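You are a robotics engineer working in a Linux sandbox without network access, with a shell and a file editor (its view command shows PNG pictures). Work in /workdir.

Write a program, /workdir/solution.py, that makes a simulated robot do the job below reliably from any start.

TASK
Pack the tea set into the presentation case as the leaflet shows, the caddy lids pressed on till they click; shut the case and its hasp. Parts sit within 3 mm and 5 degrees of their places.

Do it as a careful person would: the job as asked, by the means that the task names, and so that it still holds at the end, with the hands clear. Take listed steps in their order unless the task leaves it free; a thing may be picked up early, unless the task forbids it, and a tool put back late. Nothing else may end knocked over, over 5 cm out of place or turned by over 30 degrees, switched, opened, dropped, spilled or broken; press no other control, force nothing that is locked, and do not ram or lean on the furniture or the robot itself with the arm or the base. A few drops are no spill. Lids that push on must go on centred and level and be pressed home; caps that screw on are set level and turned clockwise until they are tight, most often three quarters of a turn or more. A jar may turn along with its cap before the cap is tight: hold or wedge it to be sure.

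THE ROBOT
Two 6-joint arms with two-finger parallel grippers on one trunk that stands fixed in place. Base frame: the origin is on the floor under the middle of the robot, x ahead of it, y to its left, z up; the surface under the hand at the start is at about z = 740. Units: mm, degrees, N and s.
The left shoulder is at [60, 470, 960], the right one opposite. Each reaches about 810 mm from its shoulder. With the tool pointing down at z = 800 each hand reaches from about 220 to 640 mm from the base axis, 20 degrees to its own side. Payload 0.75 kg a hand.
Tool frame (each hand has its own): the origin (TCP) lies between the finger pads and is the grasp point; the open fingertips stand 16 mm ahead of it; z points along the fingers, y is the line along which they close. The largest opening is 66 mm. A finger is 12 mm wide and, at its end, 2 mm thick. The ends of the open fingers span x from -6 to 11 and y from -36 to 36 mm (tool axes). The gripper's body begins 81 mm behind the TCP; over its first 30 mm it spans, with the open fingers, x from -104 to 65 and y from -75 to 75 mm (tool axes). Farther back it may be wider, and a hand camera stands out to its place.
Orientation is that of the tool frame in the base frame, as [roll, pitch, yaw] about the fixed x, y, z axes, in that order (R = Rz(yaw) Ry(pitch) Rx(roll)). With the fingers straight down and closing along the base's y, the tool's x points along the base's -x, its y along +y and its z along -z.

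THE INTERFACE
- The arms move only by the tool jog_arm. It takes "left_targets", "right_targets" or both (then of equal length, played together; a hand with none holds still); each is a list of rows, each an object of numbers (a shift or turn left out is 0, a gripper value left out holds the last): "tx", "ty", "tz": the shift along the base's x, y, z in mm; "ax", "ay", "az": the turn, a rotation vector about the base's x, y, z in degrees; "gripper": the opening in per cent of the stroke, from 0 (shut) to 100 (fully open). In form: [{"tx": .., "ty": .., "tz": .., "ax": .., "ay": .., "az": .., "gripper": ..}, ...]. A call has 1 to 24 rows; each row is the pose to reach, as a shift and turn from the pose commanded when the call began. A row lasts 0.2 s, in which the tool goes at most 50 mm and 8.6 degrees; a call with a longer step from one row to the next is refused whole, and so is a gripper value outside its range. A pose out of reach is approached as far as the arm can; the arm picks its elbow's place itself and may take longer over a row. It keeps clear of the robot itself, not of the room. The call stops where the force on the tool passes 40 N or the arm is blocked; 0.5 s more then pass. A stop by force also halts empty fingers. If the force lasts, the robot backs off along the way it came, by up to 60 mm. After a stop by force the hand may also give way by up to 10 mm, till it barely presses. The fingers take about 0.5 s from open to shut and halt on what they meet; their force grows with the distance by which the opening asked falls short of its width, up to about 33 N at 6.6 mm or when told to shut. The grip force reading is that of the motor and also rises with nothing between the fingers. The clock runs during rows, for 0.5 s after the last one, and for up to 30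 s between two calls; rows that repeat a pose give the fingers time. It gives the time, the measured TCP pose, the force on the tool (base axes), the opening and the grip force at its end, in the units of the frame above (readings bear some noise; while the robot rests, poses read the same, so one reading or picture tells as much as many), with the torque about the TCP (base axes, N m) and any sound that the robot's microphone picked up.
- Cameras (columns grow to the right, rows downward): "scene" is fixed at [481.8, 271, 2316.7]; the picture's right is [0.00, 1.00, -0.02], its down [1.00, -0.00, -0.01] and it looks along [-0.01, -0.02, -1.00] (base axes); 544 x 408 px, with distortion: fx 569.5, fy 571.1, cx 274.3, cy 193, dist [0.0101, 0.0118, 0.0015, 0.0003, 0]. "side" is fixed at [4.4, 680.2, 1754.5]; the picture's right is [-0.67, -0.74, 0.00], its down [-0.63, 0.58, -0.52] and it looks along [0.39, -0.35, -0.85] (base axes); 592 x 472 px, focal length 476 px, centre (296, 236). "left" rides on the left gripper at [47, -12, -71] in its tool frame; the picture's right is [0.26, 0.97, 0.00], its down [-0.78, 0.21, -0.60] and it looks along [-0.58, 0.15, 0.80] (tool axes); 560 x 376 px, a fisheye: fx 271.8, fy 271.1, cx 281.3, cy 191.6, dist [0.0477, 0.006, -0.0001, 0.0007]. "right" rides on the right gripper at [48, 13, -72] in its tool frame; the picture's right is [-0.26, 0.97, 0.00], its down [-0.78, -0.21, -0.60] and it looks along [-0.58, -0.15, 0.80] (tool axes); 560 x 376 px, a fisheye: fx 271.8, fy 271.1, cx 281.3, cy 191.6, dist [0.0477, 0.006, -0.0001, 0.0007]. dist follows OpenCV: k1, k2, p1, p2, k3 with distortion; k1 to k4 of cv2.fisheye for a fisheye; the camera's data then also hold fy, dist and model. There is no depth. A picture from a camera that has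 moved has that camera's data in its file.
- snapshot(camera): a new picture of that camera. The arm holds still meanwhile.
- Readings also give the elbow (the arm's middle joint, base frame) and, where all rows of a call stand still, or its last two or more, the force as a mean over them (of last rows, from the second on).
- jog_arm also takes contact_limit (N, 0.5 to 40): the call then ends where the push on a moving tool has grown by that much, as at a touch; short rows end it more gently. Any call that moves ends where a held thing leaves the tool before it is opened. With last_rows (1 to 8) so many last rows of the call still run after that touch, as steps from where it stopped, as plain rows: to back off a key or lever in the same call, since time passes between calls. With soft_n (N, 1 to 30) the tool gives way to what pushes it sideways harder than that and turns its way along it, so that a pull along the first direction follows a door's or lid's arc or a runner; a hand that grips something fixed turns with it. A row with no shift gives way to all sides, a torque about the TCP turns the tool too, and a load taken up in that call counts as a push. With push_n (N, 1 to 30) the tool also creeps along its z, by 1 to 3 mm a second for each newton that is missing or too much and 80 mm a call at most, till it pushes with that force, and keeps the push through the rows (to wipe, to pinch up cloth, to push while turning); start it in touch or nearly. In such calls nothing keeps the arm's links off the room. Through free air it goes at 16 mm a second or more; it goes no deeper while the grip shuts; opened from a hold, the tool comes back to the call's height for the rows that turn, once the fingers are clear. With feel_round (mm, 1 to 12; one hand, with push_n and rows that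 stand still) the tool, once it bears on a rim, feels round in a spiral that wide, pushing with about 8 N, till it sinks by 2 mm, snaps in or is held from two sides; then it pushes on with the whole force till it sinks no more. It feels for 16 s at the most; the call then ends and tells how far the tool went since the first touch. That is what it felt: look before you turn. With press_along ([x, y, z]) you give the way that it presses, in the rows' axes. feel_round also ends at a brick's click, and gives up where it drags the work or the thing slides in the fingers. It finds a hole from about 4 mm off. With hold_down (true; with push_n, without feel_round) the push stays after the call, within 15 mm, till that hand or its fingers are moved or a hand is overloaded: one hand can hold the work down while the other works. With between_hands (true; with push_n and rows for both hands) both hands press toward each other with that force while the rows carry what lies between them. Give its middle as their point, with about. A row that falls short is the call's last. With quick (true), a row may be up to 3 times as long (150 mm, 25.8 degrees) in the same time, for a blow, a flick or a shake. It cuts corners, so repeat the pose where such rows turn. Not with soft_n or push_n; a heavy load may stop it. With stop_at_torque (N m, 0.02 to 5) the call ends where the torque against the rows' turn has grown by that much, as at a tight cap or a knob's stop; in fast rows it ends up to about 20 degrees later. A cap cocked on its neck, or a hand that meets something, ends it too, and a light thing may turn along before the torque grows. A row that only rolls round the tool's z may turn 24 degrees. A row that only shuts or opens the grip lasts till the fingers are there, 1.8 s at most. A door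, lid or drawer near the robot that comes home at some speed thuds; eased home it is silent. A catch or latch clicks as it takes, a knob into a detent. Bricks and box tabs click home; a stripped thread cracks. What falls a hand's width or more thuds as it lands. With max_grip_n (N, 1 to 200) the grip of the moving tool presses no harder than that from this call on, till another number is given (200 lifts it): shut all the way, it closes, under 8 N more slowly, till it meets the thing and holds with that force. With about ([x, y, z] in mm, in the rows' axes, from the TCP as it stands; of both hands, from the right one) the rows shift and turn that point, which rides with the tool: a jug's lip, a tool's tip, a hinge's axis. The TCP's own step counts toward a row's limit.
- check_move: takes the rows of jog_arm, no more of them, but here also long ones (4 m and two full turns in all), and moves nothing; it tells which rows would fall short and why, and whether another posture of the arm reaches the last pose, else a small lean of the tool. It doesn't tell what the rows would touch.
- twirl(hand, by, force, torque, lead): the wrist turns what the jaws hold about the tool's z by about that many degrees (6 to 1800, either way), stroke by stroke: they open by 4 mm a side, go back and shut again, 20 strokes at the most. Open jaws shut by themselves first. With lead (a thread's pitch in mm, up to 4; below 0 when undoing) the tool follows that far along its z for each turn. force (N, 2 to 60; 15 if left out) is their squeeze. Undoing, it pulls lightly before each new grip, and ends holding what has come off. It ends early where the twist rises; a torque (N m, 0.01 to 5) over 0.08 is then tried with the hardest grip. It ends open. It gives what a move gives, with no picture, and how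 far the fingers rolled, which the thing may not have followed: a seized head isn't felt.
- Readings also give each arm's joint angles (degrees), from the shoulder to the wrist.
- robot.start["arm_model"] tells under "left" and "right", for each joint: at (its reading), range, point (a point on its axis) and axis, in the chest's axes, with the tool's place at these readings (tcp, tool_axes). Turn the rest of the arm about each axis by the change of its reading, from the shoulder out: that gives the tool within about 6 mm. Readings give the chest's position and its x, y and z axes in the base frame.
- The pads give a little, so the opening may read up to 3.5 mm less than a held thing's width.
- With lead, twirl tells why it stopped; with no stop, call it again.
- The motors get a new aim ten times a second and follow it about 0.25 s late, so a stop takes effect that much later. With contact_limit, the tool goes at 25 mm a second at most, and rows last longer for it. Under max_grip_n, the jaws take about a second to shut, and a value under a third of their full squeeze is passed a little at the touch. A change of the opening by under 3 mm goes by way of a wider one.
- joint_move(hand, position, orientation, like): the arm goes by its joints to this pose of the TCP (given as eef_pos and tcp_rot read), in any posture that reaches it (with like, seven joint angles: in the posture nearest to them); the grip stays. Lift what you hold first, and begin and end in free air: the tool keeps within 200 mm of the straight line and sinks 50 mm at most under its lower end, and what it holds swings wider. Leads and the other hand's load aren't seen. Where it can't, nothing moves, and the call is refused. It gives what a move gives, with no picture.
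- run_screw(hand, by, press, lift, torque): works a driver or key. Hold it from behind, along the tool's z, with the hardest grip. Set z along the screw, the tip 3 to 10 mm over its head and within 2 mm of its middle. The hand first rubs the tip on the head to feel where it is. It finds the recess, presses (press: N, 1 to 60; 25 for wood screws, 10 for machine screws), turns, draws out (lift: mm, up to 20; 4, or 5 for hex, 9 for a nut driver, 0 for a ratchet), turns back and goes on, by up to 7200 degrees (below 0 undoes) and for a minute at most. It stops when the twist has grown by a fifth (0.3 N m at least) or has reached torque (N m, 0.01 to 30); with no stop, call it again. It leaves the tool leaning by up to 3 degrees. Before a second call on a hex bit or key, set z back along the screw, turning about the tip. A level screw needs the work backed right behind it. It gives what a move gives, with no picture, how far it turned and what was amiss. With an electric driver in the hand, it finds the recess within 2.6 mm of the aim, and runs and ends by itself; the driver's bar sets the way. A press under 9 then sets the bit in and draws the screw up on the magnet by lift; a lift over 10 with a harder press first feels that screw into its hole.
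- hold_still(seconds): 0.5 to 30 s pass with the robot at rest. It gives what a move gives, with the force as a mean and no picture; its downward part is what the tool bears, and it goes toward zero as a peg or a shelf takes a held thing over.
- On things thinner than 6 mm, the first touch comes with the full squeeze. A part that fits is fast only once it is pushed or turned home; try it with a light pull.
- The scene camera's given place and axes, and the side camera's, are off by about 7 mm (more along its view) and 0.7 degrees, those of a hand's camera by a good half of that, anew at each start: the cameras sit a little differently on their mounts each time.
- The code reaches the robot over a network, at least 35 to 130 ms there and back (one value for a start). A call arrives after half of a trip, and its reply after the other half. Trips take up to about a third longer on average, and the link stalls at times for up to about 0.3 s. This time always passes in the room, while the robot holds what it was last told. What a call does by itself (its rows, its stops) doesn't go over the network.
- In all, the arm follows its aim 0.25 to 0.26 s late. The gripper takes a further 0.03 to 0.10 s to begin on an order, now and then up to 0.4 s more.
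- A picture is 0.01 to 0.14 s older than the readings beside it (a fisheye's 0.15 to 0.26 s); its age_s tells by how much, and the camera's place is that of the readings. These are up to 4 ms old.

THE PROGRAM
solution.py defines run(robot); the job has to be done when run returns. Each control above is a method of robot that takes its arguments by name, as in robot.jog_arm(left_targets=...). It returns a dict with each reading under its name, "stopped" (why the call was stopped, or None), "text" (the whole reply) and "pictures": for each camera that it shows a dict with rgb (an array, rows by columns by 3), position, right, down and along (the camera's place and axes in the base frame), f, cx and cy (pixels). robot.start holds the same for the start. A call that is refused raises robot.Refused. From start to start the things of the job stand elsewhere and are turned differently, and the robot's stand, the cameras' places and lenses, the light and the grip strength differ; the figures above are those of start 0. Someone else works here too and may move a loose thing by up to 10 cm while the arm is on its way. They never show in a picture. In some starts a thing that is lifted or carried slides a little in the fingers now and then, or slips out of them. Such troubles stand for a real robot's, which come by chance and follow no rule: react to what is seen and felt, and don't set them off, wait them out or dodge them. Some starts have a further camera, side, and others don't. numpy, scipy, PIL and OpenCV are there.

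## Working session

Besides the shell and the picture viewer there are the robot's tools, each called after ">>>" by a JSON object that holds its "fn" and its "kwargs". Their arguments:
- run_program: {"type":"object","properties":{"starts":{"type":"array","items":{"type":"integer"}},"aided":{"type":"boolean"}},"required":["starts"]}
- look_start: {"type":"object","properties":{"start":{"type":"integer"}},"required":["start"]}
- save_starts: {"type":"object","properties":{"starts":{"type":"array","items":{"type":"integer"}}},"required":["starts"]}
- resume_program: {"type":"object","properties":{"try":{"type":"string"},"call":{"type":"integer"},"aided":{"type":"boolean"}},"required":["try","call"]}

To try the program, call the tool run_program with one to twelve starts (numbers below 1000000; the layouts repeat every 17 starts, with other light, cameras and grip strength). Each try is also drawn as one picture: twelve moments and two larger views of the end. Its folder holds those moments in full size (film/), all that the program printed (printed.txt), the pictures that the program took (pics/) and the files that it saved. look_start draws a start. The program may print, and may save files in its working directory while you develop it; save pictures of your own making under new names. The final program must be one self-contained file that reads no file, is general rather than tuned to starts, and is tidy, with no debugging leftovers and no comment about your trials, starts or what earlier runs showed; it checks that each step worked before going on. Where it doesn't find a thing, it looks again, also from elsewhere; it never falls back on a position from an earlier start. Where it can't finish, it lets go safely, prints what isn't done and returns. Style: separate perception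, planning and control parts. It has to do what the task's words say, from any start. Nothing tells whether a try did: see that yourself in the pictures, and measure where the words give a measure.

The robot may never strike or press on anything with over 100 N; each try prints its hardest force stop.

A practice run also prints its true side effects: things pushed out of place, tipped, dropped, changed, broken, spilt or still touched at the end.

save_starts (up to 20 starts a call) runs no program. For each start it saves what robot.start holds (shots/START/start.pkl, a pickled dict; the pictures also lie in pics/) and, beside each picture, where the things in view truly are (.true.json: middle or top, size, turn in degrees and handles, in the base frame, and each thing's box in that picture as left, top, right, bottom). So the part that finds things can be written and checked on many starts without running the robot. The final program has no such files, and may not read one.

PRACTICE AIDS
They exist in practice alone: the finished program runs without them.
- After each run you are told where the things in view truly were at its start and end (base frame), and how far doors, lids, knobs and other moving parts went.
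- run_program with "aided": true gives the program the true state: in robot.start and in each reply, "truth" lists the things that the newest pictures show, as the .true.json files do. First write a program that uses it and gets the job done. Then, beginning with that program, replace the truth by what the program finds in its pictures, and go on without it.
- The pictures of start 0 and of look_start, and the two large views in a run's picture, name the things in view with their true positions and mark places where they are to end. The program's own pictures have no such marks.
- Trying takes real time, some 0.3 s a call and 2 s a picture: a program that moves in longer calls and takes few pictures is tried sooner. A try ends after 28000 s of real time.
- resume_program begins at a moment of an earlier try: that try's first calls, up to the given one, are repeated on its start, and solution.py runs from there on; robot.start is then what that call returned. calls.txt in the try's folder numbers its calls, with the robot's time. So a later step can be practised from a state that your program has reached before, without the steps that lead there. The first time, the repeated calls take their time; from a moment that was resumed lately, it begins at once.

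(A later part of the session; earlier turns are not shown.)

```bash
cd /workdir && ls && ls src exp runs && wc -l src/*.py && cat build py
```

```text
__pycache__
build
dev.py
exp
mont.py
pics
py
runs
shots
solution.py
src
start0
v
exp:
cal0.py
cal1.py
cal_004_start10.pkl
cal_004_start13.pkl
cal_004_start14.pkl
cal_004_start3.pkl
cal_004_start4.pkl
cal_004_start9.pkl
cal_005_start0.pkl
cal_005_start16.pkl
cal_005_start4.pkl
cal_005_start5.pkl
cal_005_start7.pkl
cal_005_start8.pkl
casefit0.py
col0.py
col1.py
col2.py
col3.py
e1.py
e2.py
e3.py
e4.py
e5.py
e6.py
e7.py
e8.py
fing0.py
fing1.py
inst_bamboo_saucer.pkl
inst_flowered_cup.pkl
inst_green_caddy.pkl
inst_green_lid.pkl
inst_infuser.pkl
inst_pitcher.pkl
inst_red_caddy.pkl
inst_red_lid.pkl
inst_tea_sieve.pkl
inst_teapot.pkl
inst_teapot_lid.pkl
joint0.py
joint1.py
joint2.py
joint3.py
joint4.py
kin0.py
mount0.py
prof0.py
rec.py
sc0.py
simple.py
tp0.py
tri.py
tri2.py
v1.py
v2.py
v3.py
views.pkl

runs:
002_start3
003_start0
004_start10
004_start13
004_start14
004_start3
004_start4
004_start9
005_start0
005_start16
005_start4
005_start5
005_start7
005_start8
006_start12
006_start5
007_start13
007_start14
008_start14
008_start3
009_start3
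010_start10
011_start0
011_start16

src:
a_base.py
b_arm.py
c_colour.py
d_edges.py
e_shapes.py
e_turned.py
f_layout.py
g_calibration.py
h_eyes.py
i_world.py
j_eyes.py
k_plan.py
m_control.py
n_rig.py
  168 src/a_base.py
   79 src/b_arm.py
   65 src/c_colour.py
  196 src/d_edges.py
  139 src/e_shapes.py
  200 src/e_turned.py
  106 src/f_layout.py
  155 src/g_calibration.py
   70 src/h_eyes.py
  138 src/i_world.py
   72 src/j_eyes.py
  117 src/k_plan.py
   77 src/m_control.py
   95 src/n_rig.py
 1677 total
#!/bin/bash
cd /workdir; cat src/*.py "$@" > solution.py; python3 -m py_compile solution.py && wc -l solution.py
#!/bin/bash
OMP_NUM_THREADS=1 OPENBLAS_NUM_THREADS=1 PYTHONPATH=/workdir:/workdir/exp:$PYTHONPATH exec python3 "$@"
```

```bash
cd /workdir && cat src/a_base.py src/b_arm.py src/c_colour.py
```

```text
import math
import time

import cv2
import numpy as np
from scipy import ndimage
from scipy.spatial.transform import Rotation

cv2.setNumThreads(1)

# ======================================================================
# Geometry: poses are 4x4 matrices in mm; angles are degrees
# ======================================================================

UP = np.array([0.0, 0.0, 1.0])


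def vec(*values):
    return np.array(values, float)


def unit(v):
    return v / (np.linalg.norm(v, axis=-1, keepdims=True) + 1e-12)


def norm(v):
    return float(np.linalg.norm(v))


def wrap(angle):
    return (angle + 180.0) % 360.0 - 180.0


def heading(v):
    return math.degrees(math.atan2(v[1], v[0]))


def bearing(angle):
    return vec(math.cos(math.radians(angle)), math.sin(math.radians(angle)), 0.0)


def angle_between(a, b):
    return math.degrees(math.atan2(norm(np.cross(a, b)), float(np.dot(a, b))))


def turn(rotvec):
    """Rotation matrix of a rotation vector in degrees."""
    return cv2.Rodrigues(np.radians(np.asarray(rotvec, float)))[0]


def turn_of(R):
    return Rotation.from_matrix(R).as_rotvec(degrees=True)


def turn_z(angle):
    return turn([0.0, 0.0, angle])


def turn_onto(a, b):
    """The least rotation that takes direction a to direction b."""
    axis = np.cross(a, b)
    if norm(axis) < 1e-9:
        return np.eye(3) if np.dot(a, b) > 0 else turn(180 * unit(np.cross(a, a[[1, 2, 0]] + [0.1, 0, 0])))
    return turn(unit(axis) * angle_between(a, b))


def pose(p=(0.0, 0.0, 0.0), R=None):
    T = np.eye(4)
    T[:3, 3] = p
    if R is not None:
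        T[:3, :3] = R
    return T


def inverse(T):
    return pose(-T[:3, :3].T @ T[:3, 3], T[:3, :3].T)


def apply(T, points):
    return np.asarray(points, float) @ T[:3, :3].T + T[:3, 3]


def shifted(T, shift):
    return pose(T[:3, 3] + shift, T[:3, :3])


def turned_about(T, point, R):
    return pose(point + R @ (T[:3, 3] - point), R @ T[:3, :3])


def difference(goal, T):
    """Shift and rotation vector, in the base's axes, that take T to goal."""
    return np.r_[goal[:3, 3] - T[:3, 3], turn_of(goal[:3, :3] @ T[:3, :3].T)]


def moved(T, step):
    return pose(T[:3, 3] + step[:3], turn(step[3:]) @ T[:3, :3])


def tool_axes(azimuth, lean=0.0, roll=0.0):
    """Tool pointing down, its fingers leaning toward the azimuth, then rolled about its own z."""
    return turn_z(azimuth) @ turn([0.0, -lean, 0.0]) @ np.diag([-1.0, 1.0, -1.0]) @ turn_z(roll)


# ======================================================================
# Cameras
# ======================================================================

class Lens:
    """Maps between pixels and directions in a camera's own axes."""

    def __init__(self, picture):
        self.f = vec(picture['f'], picture.get('fy', picture['f']))
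        self.c = vec(picture['cx'], picture['cy']) - 0.5
        self.fisheye = picture.get('model') == 'fisheye'
        self.k = np.r_[picture.get('dist', np.zeros(5)), np.zeros(5)][:5]
        self.height, self.width = picture['rgb'].shape[:2]

    def _bend(self, theta):
        t = theta * theta
        k = self.k
        return 1 + t * (k[0] + t * (k[1] + t * (k[2] + t * k[3])))

    def _distort(self, x, y):
        k1, k2, p1, p2, k3 = self.k
        r = np.minimum(x * x + y * y, 4.0)
        g = 1 + r * (k1 + r * (k2 + r * k3))
        return (x * g + 2 * p1 * x * y + p2 * (r + 2 * x * x),
                y * g + p1 * (r + 2 * y * y) + 2 * p2 * x * y)

    def project(self, P):
        x, y, z = P[..., 0], P[..., 1], P[..., 2]
        if self.fisheye:
            r = np.hypot(x, y) + 1e-9
            theta = np.arctan2(r, z)
            s = theta * self._bend(theta) / r
            u, v = x * s, y * s
        else:
            z = np.maximum(z, 1.0)
            u, v = self._distort(x / z, y / z)
        return np.stack([u, v], -1) * self.f + self.c

    def rays(self, pixels):
        q = (np.asarray(pixels, float) - self.c) / self.f
        u, v = q[..., 0], q[..., 1]
        if self.fisheye:
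            r = np.hypot(u, v) + 1e-9
            theta = r
            for _ in range(12):
                theta = r / self._bend(theta)
            s = np.sin(theta) / r
            return np.stack([u * s, v * s, np.cos(theta)], -1)
        x, y = u, v
        for _ in range(8):
            a, b = self._distort(x, y)
            x, y = x + u - a, y + v - b
        return unit(np.stack([x, y, np.ones_like(x)], -1))


def camera_pose(picture):
    axes = np.array([picture['right'], picture['down'], picture['along']], float).T
    return pose(picture['position'], Rotation.from_matrix(axes).as_matrix())


def read_pose(reading, side):
    R = Rotation.from_euler('xyz', reading[side + '_tcp_rot'], degrees=True).as_matrix()
    return pose(reading[side + '_eef_pos'], R)

# ======================================================================
# The arm's geometry
# ======================================================================

SIDES = ('left', 'right')
REAL_JOINTS = [0, 1, 3, 4, 5, 6]


def spin(axis, angles):
    """Rotation matrices about the y (1) or z (2) axis for an array of angles."""
    c, s = np.cos(np.radians(angles)), np.sin(np.radians(angles))
    R = np.zeros(np.shape(angles) + (3, 3))
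    i, j = (axis + 1) % 3, (axis + 2) % 3
    R[..., axis, axis] = 1.0
    R[..., i, i], R[..., i, j], R[..., j, i], R[..., j, j] = c, -s, s, c
    return R


class Linkage:
    """Kinematics of one arm. Its angles are waist, shoulder, elbow, forearm roll, wrist pitch and tool roll."""

    def __init__(self, start, side):
        model = start['arm_model'][side]
        point, at = np.array(model['point'], float), np.array(model['at'], float)
        self.side = side
        self.shoulder = point[1] + np.round(np.array(start['chest position'], float) / 5) * 5
        upper = point[3] - point[1]
        self.upper = norm(upper)
        self.bend = angle_between(upper, UP) * np.sign(upper[0]) - at[1]
        self.fore = norm(point[5] - point[3])
        self.hand = norm(np.array(model['tcp']) - point[5])
        mirror = np.sign(model['axis'][0][2])
        self.signs = vec(mirror, 1, 1, mirror, 1, mirror)
        self.limits = np.sort(np.array(model['range'], float)[REAL_JOINTS] * self.signs[:, None], 1)

    def angles(self, reading):
        return np.array(reading[self.side + '_joint angles'], float)[REAL_JOINTS] * self.signs

    def frames(self, a):
        """Elbow, wrist, the forearm's axes and the tool's pose."""
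        waist = spin(2, a[..., 0])
        elbow = self.shoulder + (waist @ spin(1, a[..., 1] + self.bend))[..., 2] * self.upper
        fore = waist @ spin(1, a[..., 1] + a[..., 2]) @ spin(2, a[..., 3])
        wrist = elbow + fore[..., 2] * self.fore
        T = np.zeros(a.shape[:-1] + (4, 4))
        T[..., :3, :3] = fore @ spin(1, a[..., 4]) @ spin(2, a[..., 5])
        T[..., :3, 3] = wrist + T[..., :3, 2] * self.hand
        T[..., 3, 3] = 1.0
        return elbow, wrist, fore, T

    def tool(self, a):
        return self.frames(a)[3]

    def solve(self, T):
        """Angles for the poses, and how many millimetres of reach or degrees of travel each leaves to spare."""
        d = T[..., :3, 3] - T[..., :3, 2] * self.hand - self.shoulder
        out, span = np.hypot(d[..., 0], d[..., 1]), np.linalg.norm(d, axis=-1)
        u, f = self.upper, self.fore
        lift = np.degrees(np.arccos(np.clip((u * u + span ** 2 - f * f) / (2 * u * span), -1, 1)))
        fold = np.degrees(np.arccos(np.clip((span ** 2 - u * u - f * f) / (2 * u * f), -1, 1)))
        waist = np.degrees(np.arctan2(d[..., 1], d[..., 0]))
        shoulder = np.degrees(np.arctan2(out, d[..., 2])) - lift - self.bend
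        elbow = fold + self.bend
        W = np.swapaxes(spin(2, waist) @ spin(1, shoulder + elbow), -1, -2) @ T[..., :3, :3]
        a = np.stack([waist, shoulder, elbow,
                      np.degrees(np.arctan2(W[..., 1, 2], W[..., 0, 2])),
                      np.degrees(np.arccos(np.clip(W[..., 2, 2], -1, 1))),
                      np.degrees(np.arctan2(W[..., 2, 1], -W[..., 2, 0]))], -1)
        travel = np.minimum(a - self.limits[:, 0], self.limits[:, 1] - a)
        spare = np.minimum.reduce([u + f - span, 1.5 * travel.min(-1), a[..., 4] - 6.0,
                                   110.0 - np.abs(a[..., 3])])
        return a, spare

    def azimuth(self, point):
        return heading(point - self.shoulder)

    def distance(self, point):
        return norm((point - self.shoulder)[:2])


# ======================================================================
# Perception: materials, told apart by their tint (log of red and of blue over green)
# ======================================================================

DARK, TABLE, GREY, BOARD, LINING, BAMBOO, BROWN, RED, RUST, GREEN, OLIVE, NAVY, CLOTH = range(13)

TINT_STREAKS = [
    (TABLE, (-0.22, -0.06), (-0.14, -0.04)), (GREY, (-0.04, 0.0), (0.04, -0.10)),
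    (GREY, (-0.03, 0.0), (-0.03, 0.14)), (BOARD, (0.13, -0.25), (0.215, -0.37)),
    (LINING, (0.16, -0.52), (0.36, -1.30)), (BAMBOO, (0.24, -0.46), (0.37, -0.70)),
    (BROWN, (0.26, -0.16), (0.42, -0.52)), (BROWN, (0.42, -0.52), (0.54, -0.90)),
    (RED, (0.50, -0.02), (1.40, -0.08)), (RUST, (0.65, -0.38), (1.20, -0.42)),
    (GREEN, (-0.38, -0.24), (-0.95, -0.47)), (OLIVE, (-0.12, -0.52), (-0.60, -0.54)),
    (NAVY, (-0.07, 0.33), (-0.22, 0.65)), (CLOTH, (-0.27, 0.44), (-0.55, 0.70))]
TINT_STEP, TINT_SPAN = 0.01, 1.6


def material_table():
    axis = np.arange(-TINT_SPAN, TINT_SPAN, TINT_STEP) + TINT_STEP / 2
    tints = np.stack(np.meshgrid(axis, axis, indexing='ij'), -1)
    distances = []
    for _, a, b in TINT_STREAKS:
        a, b = vec(*a), vec(*b)
        along = np.clip((tints - a) @ (b - a) / norm(b - a) ** 2, 0, 1)
        distances.append(np.linalg.norm(tints - a - along[..., None] * (b - a), axis=-1))
    return np.array([streak[0] for streak in TINT_STREAKS], np.uint8)[np.argmin(distances, 0)]


MATERIAL_OF_TINT = material_table()


def tint_cells(image):
    level = np.log(cv2.GaussianBlur(image, (0, 0), 0.5) + 3)
    cells = (level[..., [0, 2]] - level[..., [1]] + TINT_SPAN) / TINT_STEP
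    return np.clip(cells, 0, len(MATERIAL_OF_TINT) - 1).astype(int)


def materials(image):
    cells = tint_cells(image)
    return np.where(image.max(2) < 16, DARK, MATERIAL_OF_TINT[cells[..., 0], cells[..., 1]]).astype(np.uint8)


def among(labels, kinds):
    table = np.zeros(256, bool)
    table[list(kinds)] = True
    return table[labels]


def white_balance(picture):
    """Gains that give the table top and the wooden boards their known tints."""
    image = np.asarray(picture['rgb'])[..., :3].astype(np.float32)
    cells = tint_cells(image)[image.max(2) > 45]
    counts = np.zeros(MATERIAL_OF_TINT.shape)
    np.add.at(counts, (cells[:, 0], cells[:, 1]), 1)
    counts = cv2.GaussianBlur(counts, (0, 0), 1.5)
    span = 18

    def around(tint):
        i, j = (round((t + TINT_SPAN) / TINT_STEP) for t in tint)
        return counts[i - span:i + span + 1, j - span:j + span + 1]

    both = around((-0.17, -0.05)) * (around((0.17, -0.32)) + 0.1 * around((0.18, -0.6)))
    i, j = np.unravel_index(both.argmax(), both.shape)
    return np.exp(-vec(i - span + 0.5, 0, j - span + 0.5) * TINT_STEP)
```

```bash
cd /workdir && cat src/d_edges.py src/e_shapes.py
```

```text
# ======================================================================
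# Perception: fitting the edges of a known shape to a picture
# ======================================================================

BRIGHTER = vec(0.4, 0.4, 0.2)
YELLOWER = vec(0.5, 0.5, -1.0)
BLUER = vec(-0.3, -0.7, 1.0)
REDDER = vec(1.0, -0.6, -0.4)
ANY_CHANGE = vec(0.0, 0.0, 0.0)


class Edges:
    """Samples on a shape's edges: place, direction, outward side and how the colour changes outward.

    Where inside is not 0, its bits name the materials that have to end at the edge.
    """

    def __init__(self, point, tangent, outward, change, inside=0):
        self.point = np.atleast_2d(point)
        self.tangent, self.outward, self.change = (
            np.broadcast_to(a, self.point.shape) for a in (tangent, outward, change))
        self.inside = np.broadcast_to(inside, len(self.point))

    def __len__(self):
        return len(self.point)

    def fields(self):
        return self.point, self.tangent, self.outward, self.change, self.inside

    def __getitem__(self, keep):
        return Edges(*(field[keep] for field in self.fields()))

    def placed(self, T):
        R = T[:3, :3].T
        return Edges(apply(T, self.point), self.tangent @ R, self.outward @ R, self.change, self.inside)

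    @staticmethod
    def join(pieces):
        return Edges(*map(np.concatenate, zip(*(piece.fields() for piece in pieces))))

    @staticmethod
    def line(a, b, outward, change, count, inside=0):
        a, b = np.asarray(a, float), np.asarray(b, float)
        t = (np.arange(count)[:, None] + 0.5) / count
        return Edges(a + t * (b - a), unit(b - a), np.asarray(outward, float), change, inside)

    @staticmethod
    def circle(centre, radius, change, count=36):
        a = (np.arange(count) + 0.5) * 2 * np.pi / count
        radial = np.c_[np.cos(a), np.sin(a), 0 * a]
        return Edges(centre + radius * radial, np.c_[-np.sin(a), np.cos(a), 0 * a], radial, change)


def bits(*kinds):
    return sum(1 << kind for kind in kinds)


def sample(image, pixels, border=0, method=cv2.INTER_LINEAR):
    shape = pixels.shape[:-1]
    flat = np.ascontiguousarray(pixels, np.float32).reshape(-1, 2)
    rows = -(-len(flat) // 1024) or 1
    padded = np.zeros((rows * 1024, 2), np.float32)
    padded[:len(flat)] = flat
    out = cv2.remap(image, padded.reshape(rows, 1024, 2), None, method, borderValue=(border,) * 4)
    return out.reshape((rows * 1024,) + image.shape[2:])[:len(flat)].reshape(shape + image.shape[2:])


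class View:
    """A picture with its lens, the camera's pose and the pixels that show the robot's own fingers."""

    def __init__(self, picture, T=None, gains=(1.0, 1.0, 1.0)):
        self.lens = Lens(picture)
        self.raw = np.asarray(picture['rgb'])[..., :3]
        self.hidden = np.zeros(self.raw.shape[:2], np.uint8)
        if self.lens.fisheye:
            black = (cv2.blur(self.raw.max(2), (3, 3)) < 4).astype(np.uint8)
            rows, columns = np.indices(black.shape)
            black[np.hypot(columns - self.lens.c[0], rows - self.lens.c[1]) < 0.5 * self.lens.width] = 0
            self.hidden = cv2.dilate(black, np.ones((13, 13), np.uint8))
        self.place(camera_pose(picture) if T is None else T)
        self.image = cv2.GaussianBlur(self.raw.astype(np.float32), (0, 0), 0.6) * np.float32(gains)
        self.labels = materials(self.image)

    def place(self, T):
        self.T, self.to_camera, self.eye = T, inverse(T), T[:3, 3]

    def project(self, points):
        return self.lens.project(apply(self.to_camera, points))

    def rays(self, pixels):
        return self.lens.rays(pixels) @ self.T[:3, :3].T

    def on_level(self, pixels, height):
        d = self.rays(pixels)
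        return self.eye + d * ((height - self.eye[2]) / np.minimum(d[..., 2], -1e-3))[..., None]

    def shows(self, points):
        return sample(self.hidden, self.project(points), 1, cv2.INTER_NEAREST) == 0

    def scale_at(self, point):
        """Pixels per millimetre."""
        return self.lens.f[0] / max(norm(point - self.eye), 1.0)

    def trace(self, edges):
        """Pixels of the edge samples and their outward normals in the picture."""
        p = edges.point
        uv, along, out = self.project(np.stack([p, p + 0.1 * edges.tangent, p + 0.1 * edges.outward]))
        t = unit(along - uv)
        n = np.c_[-t[:, 1], t[:, 0]]
        return uv, n * np.where(np.sum((out - uv) * n, 1) < 0, -1.0, 1.0)[:, None]

    def holds(self, pixels, inside):
        """Whether the pixels show one of the materials whose bits are set."""
        return (inside >> sample(self.labels, pixels, DARK, cv2.INTER_NEAREST)) & 1

    def match(self, edges, reach, hidden):
        """Finds the best step in colour within reach (pixels) of each sample, across the edge."""
        uv, n = self.trace(edges)
        visible = sample(hidden, uv, 1, cv2.INTER_NEAREST) == 0
        edges, uv, n = edges[visible], uv[visible], n[visible]
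        t = np.c_[n[:, 1], -n[:, 0]]
        step = 0.5 if reach < 4 else 1.0
        s = np.arange(-math.ceil(reach / step) - 2, math.ceil(reach / step) + 3) * step
        line = uv[:, None] + n[:, None] * s[:, None]
        profile = sample(self.image, line + t[:, None] * vec(-0.8, 0.8)[:, None, None, None]).mean(0)
        slope = (profile[:, 2:] - profile[:, :-2]) / (2 * step)
        grey = slope @ np.full(3, 1 / 3)
        unsigned = np.sqrt(np.maximum(3.0 * np.sum(slope ** 2, 2) - 8.0 * grey ** 2, 0.0))
        d = np.where(edges.change.any(1)[:, None], np.einsum('nkc,nc->nk', slope, edges.change), unsigned)
        line, s, middle = line[:, 2:-2], s[2:-2], d[:, 1:-1]
        peak = (middle >= d[:, 2:]) & (middle > d[:, :-2]) & (middle > 2.0)
        peak &= sample(hidden, line, 1, cv2.INTER_NEAREST) == 0
        if edges.inside.any():
            within, beyond = self.holds(line + n[:, None] * vec(-2.2, 2.6)[:, None, None, None], edges.inside[:, None])
            peak &= (within > beyond) | (edges.inside == 0)[:, None]
        merit = np.where(peak, np.sqrt(np.abs(middle)) * np.exp(-0.7 * (s / reach) ** 2), 0.0)
        i, k = np.arange(len(uv)), merit.argmax(1)
        bend = np.minimum(d[i, k] - 2 * d[i, k + 1] + d[i, k + 2], -1e-6)
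        offset = s[k] + step * np.clip(0.5 * (d[i, k] - d[i, k + 2]) / bend, -0.5, 0.5)
        return Matches(visible, uv + n * offset[:, None], n, merit[i, k] > 0)


class Matches:
    """Which samples of some edges are visible, and for these, where the picture has its edge."""

    def __init__(self, visible, pixel, normal, found):
        self.visible, self.pixel, self.normal, self.found = visible, pixel, normal, found

    def misses(self, view, points):
        return np.sum((view.project(points) - self.pixel) * self.normal, -1)

    def normal_equations(self, view, points, pivot, width):
        """Robust least squares for a shift and a turn (radians) about the pivot; also how many samples agree."""
        points = points[self.visible]
        miss = self.misses(view, points + np.vstack([np.zeros(3), 0.05 * np.eye(3)])[:, None])
        slide = (miss[1:] - miss[0]).T / 0.05
        J = np.c_[slide, np.cross(points - pivot, slide)]
        weight = self.found / (1 + (miss[0] / (1.5 * width)) ** 2) ** 2 / (2.0 * width) ** 2
        agreeing = np.sum(self.found * np.exp(-0.5 * (miss[0] / 0.9) ** 2))
        return J.T @ (J * weight[:, None]), -J.T @ (weight * miss[0]), agreeing


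class Fit:
    """A shape's pose, the information that the edges hold on it, and how many of them agree."""

    def __init__(self, T, information, agreeing, visible, total):
        self.T, self.information = T, information
        self.agreeing, self.visible = agreeing, visible
        self.support = agreeing / max(visible, 1.0)
        self.shown = visible / max(total, 1.0)


def spread(*sigmas):
    """Information matrix of independent errors."""
    return np.diag(1.0 / np.square(np.array(sigmas, float)))


def refine(outline, sights, T, prior, reaches, centre=None):
    """Moves a shape's pose T till its edges lie on those in the pictures.

    sights are (view, hidden pixels); outline(eye) gives the edges that show from the eye, in the shape's frame.
    prior is the information on the pose's shift and turn (base axes) from centre, which is T if left out.
    """
    centre = T if centre is None else centre
    units = np.r_[np.ones(3), np.radians(np.ones(3))]
    for reach in reaches:
        width = max(0.45, 0.22 * reach)
        shapes = [outline(apply(inverse(T), view.eye)) for view, _ in sights]
        found = [view.match(edges.placed(T), reach, hidden) for (view, hidden), edges in zip(sights, shapes)]
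        for _ in range(2):
            sums = [matches.normal_equations(view, apply(T, edges.point), T[:3, 3], width)
                    for (view, _), edges, matches in zip(sights, shapes, found)]
            information, pull, agreeing = (sum(terms) for terms in zip(*sums))
            information, pull = information * np.outer(units, units), pull * units
            T = moved(T, np.linalg.solve(information + prior, pull + prior @ difference(centre, T)))
    return Fit(T, information, agreeing, sum(m.visible.sum() for m in found), sum(map(len, shapes)))

# ======================================================================
# Shapes: the case, the boards and the hand
# ======================================================================

TABLE_Z = 740.0
BOARD_HALF, BOARD_THICK = vec(165.0, 130.0), 8.0

# The case's frame lies on the table under its middle: x from the teapot to the caddies, y toward the hinge.
CASE_HALF, CASE_INNER, CASE_TOP, INSERT_TOP = vec(163.0, 103.0), vec(155.8, 95.8), 44.0, 39.8
WELLS = {'teapot': (-89.0, 51.8, 31.6, 31.0), 'pitcher': (12.2, 51.8, 27.5, 28.0),
         'red caddy': (73.2, 51.8, 22.2, 28.0), 'green caddy': (125.3, 51.8, 22.2, 28.0),
         'saucer 1': (-111.0, -25.3, 29.4, 8.0), 'saucer 2': (-37.0, -25.3, 29.4, 8.0),
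         'saucer 3': (37.0, -25.3, 29.4, 8.0), 'saucer 4': (111.0, -25.3, 29.4, 8.0)}
TEAPOT_SLOT, TEAPOT_SLOT_HALF = (-149.0, -33.0), 8.3
SCOOP_SLOT_HALF, SCOOP_SLOT, SCOOP_SLOT_DEPTH = 56.4, (-92.0, -63.0), 6.0
HINGE, LID_OPEN, LID_DEPTH, LID_HOLLOW = vec(0.0, 106.0, 45.0), 100.0, 45.0, 35.0
HASP_HINGE, HASP_LENGTH, HASP_HALF = vec(0.0, -105.0, 56.0), 41.0, 11.0


def box_points(low, high, steps=1):
    """Corners of a box, with further points along its edges."""
    t = np.linspace(0, 1, steps + 1)
    grid = np.stack(np.meshgrid(t, t, t, indexing='ij'), -1).reshape(-1, 3)
    return low + grid[np.sum((grid == 0) | (grid == 1), 1) >= 2] * (np.asarray(high) - low)


def box_distance(points, low, high):
    d = np.maximum(low - points, points - high)
    return np.linalg.norm(np.maximum(d, 0.0), axis=-1) + np.minimum(d.max(-1), 0.0)


CASE_BOX = (vec(-CASE_HALF[0], -CASE_HALF[1], 0.0), vec(*CASE_HALF, CASE_TOP))
LID_BOX = (vec(-CASE_HALF[0], -CASE_HALF[1], CASE_TOP), vec(*CASE_HALF, CASE_TOP + LID_DEPTH))
HASP_BOX = (HASP_HINGE - vec(HASP_HALF, HASP_LENGTH, 5.0), HASP_HINGE + vec(HASP_HALF, 0.0, 3.0))


def case_distance(points):
    hollow = box_distance(points, vec(*-CASE_INNER, INSERT_TOP), vec(*CASE_INNER, 200.0))
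    return np.maximum(box_distance(points, *CASE_BOX), -hollow)


def lid_distance(points):
    hollow = box_distance(points, vec(*-CASE_INNER, -200.0), vec(*CASE_INNER, CASE_TOP + LID_HOLLOW))
    return np.minimum(np.maximum(box_distance(points, *LID_BOX), -hollow), box_distance(points, *HASP_BOX))


def board_distance(points):
    return box_distance(points, vec(*-BOARD_HALF, -20.0), vec(*BOARD_HALF, BOARD_THICK))


def lid_pose(angle):
    """Takes points of the shut lid, in the case's frame, to their places with the lid open by that angle."""
    return turned_about(pose(), HINGE, turn([-angle, 0.0, 0.0]))


def case_outline(eye):
    """The edges of the case's lower half that show from the eye."""
    pieces = []

    def line(a, b, outward, change, count):
        pieces.append(Edges.line(a, b, outward, change, count))

    for axis in (0, 1):
        for sign in (1, -1):
            n = np.eye(3)[axis] * sign
            half = np.eye(3)[1 - axis] * (CASE_INNER[1 - axis] - 6)
            inner, outer = n * CASE_INNER[axis], n * CASE_HALF[axis]
            lining = inner + UP * (INSERT_TOP if eye @ n < CASE_INNER[axis] else CASE_TOP)
            line(lining - half, lining + half, n, -YELLOWER, 24)
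            if axis == 0 or sign < 0:
                outline = outer + UP * (CASE_TOP if eye @ n < CASE_HALF[axis] else 0.0)
                line(outline - half, outline + half, n, -BLUER, 24)
    for name, (x, y, radius, depth) in WELLS.items():
        centre = vec(x, y, INSERT_TOP)
        rim = Edges.circle(centre, radius, BRIGHTER, 28)
        whole = (np.abs(rim.outward[:, 1]) > 0.35) | (name != 'teapot')
        facing = np.sum((eye - rim.point) * rim.outward, 1) < 0
        pieces.append(rim[whole & (facing | (depth > 12))])
    y = WELLS['teapot'][1]
    for x, inward in zip(TEAPOT_SLOT, (1, -1)):
        line(vec(x, y - 5, INSERT_TOP), vec(x, y + 5, INSERT_TOP), vec(-inward, 0, 0), BRIGHTER, 3)
        for sign in (1, -1):
            a = vec(x + 2 * inward, y + sign * TEAPOT_SLOT_HALF, INSERT_TOP)
            line(a, a + vec(20 * inward, 0, 0), vec(0, sign, 0), BRIGHTER, 4)
    return Edges.join(pieces)


def board_outline(eye):
    pieces = []
    for axis in (0, 1):
        for sign in (1, -1):
            n = np.eye(3)[axis] * sign
            half = np.eye(3)[1 - axis] * (BOARD_HALF[1 - axis] - 4)
            middle = n * BOARD_HALF[axis] + UP * (BOARD_THICK if eye @ n < BOARD_HALF[axis] else 0.0)
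            pieces.append(Edges.line(middle - half, middle + half, n, -YELLOWER, 30))
    return Edges.join(pieces)


# Corners of a finger as its camera sees it, in tool axes, with y counted outward from the pad's face.
FINGER_FAR_TIP, FINGER_NEAR_TIP, FINGER_OUTER_TIP = vec(-1.2, 0.05, 15.9), vec(6.1, 0.1, 15.9), vec(8.6, 2.35, 15.9)
FINGER_FAR_ROOT, FINGER_OUTER_ROOT = vec(-19.3, 5.0, -35.0), vec(14.8, 15.0, -14.0)
FINGER_SILHOUETTE = np.array([FINGER_FAR_TIP, FINGER_NEAR_TIP, FINGER_OUTER_TIP, (16.0, 17.5, -20.0),
                              (16.0, 34.0, -24.0), (20.0, 42.0, -36.0), (20.0, 60.0, -70.0),
                              (0.0, 60.0, -110.0), (-40.0, 0.0, -110.0), (-30.0, 2.0, -62.0), FINGER_FAR_ROOT])

# Sections of a finger (z, least and most x, inner and outer y), and boxes of the hand's body.
FINGER_SECTIONS = np.array([(16, -1.2, 8.6, 0, 2.4), (8, -4.5, 10, 0.3, 5), (0, -7.5, 11, 0.5, 8), (-10, -12, 13.5, 1, 12),
                            (-21, -17.5, 16, 2, 16), (-33, -24, 19, 3, 20), (-46, -31, 22, 4, 25), (-64, -23, 17, 4, 25)])
HAND_BOXES = [((-22, -77, -97), (18, 77, -74), 7), ((-120, -24, -138), (-66, 24, -95), 2),
              ((18, -25, -90), (60, 25, -70), 2), ((-45, -25, -135), (12, 25, -97), 1)]
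PAD_X = 3.0


def on_finger(points, sign, gap):
    return points * vec(1, sign, 1) + vec(0, sign * gap / 2, 0)


def finger_outline(gap):
    pieces = []
    for sign in (1, -1):
        for a, b, begin, end, outward, count in (
                (FINGER_FAR_TIP, FINGER_FAR_ROOT, 0.08, 0.9, (-1, -sign, 0), 24),
                (FINGER_FAR_TIP, FINGER_NEAR_TIP, 0.15, 0.85, (0, -sign, 1), 8),
                (FINGER_OUTER_TIP, FINGER_OUTER_ROOT, 0.06, 1.2, (1, sign, 0), 20)):
            a, b = on_finger(a, sign, gap), on_finger(b, sign, gap)
            pieces.append(Edges.line(a + begin * (b - a), a + end * (b - a), outward, BRIGHTER, count))
    return Edges.join(pieces)


def hand_balls(gap):
    """Points on the hand with the room (mm) that each needs."""
    finger = np.array([(x, y, z, 0.06 * (16 - z)) for z, low, high, inner, outer in FINGER_SECTIONS
                       for x, y in ((low, inner), (high, inner), (low, outer), (high, outer))])
    balls = [np.c_[on_finger(finger[:, :3], sign, gap), finger[:, 3]] for sign in (1, -1)]
    for low, high, steps in HAND_BOXES:
        balls.append([(x, y, z, 7.0) for x in np.linspace(low[0], high[0], 2 + (steps == 2))
                      for y in np.linspace(low[1], high[1], steps + 1) for z in (low[2], high[2])])
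    return np.vstack(balls + [[(-8, 0, -150, 48), (0, 0, -200, 48)]])
```

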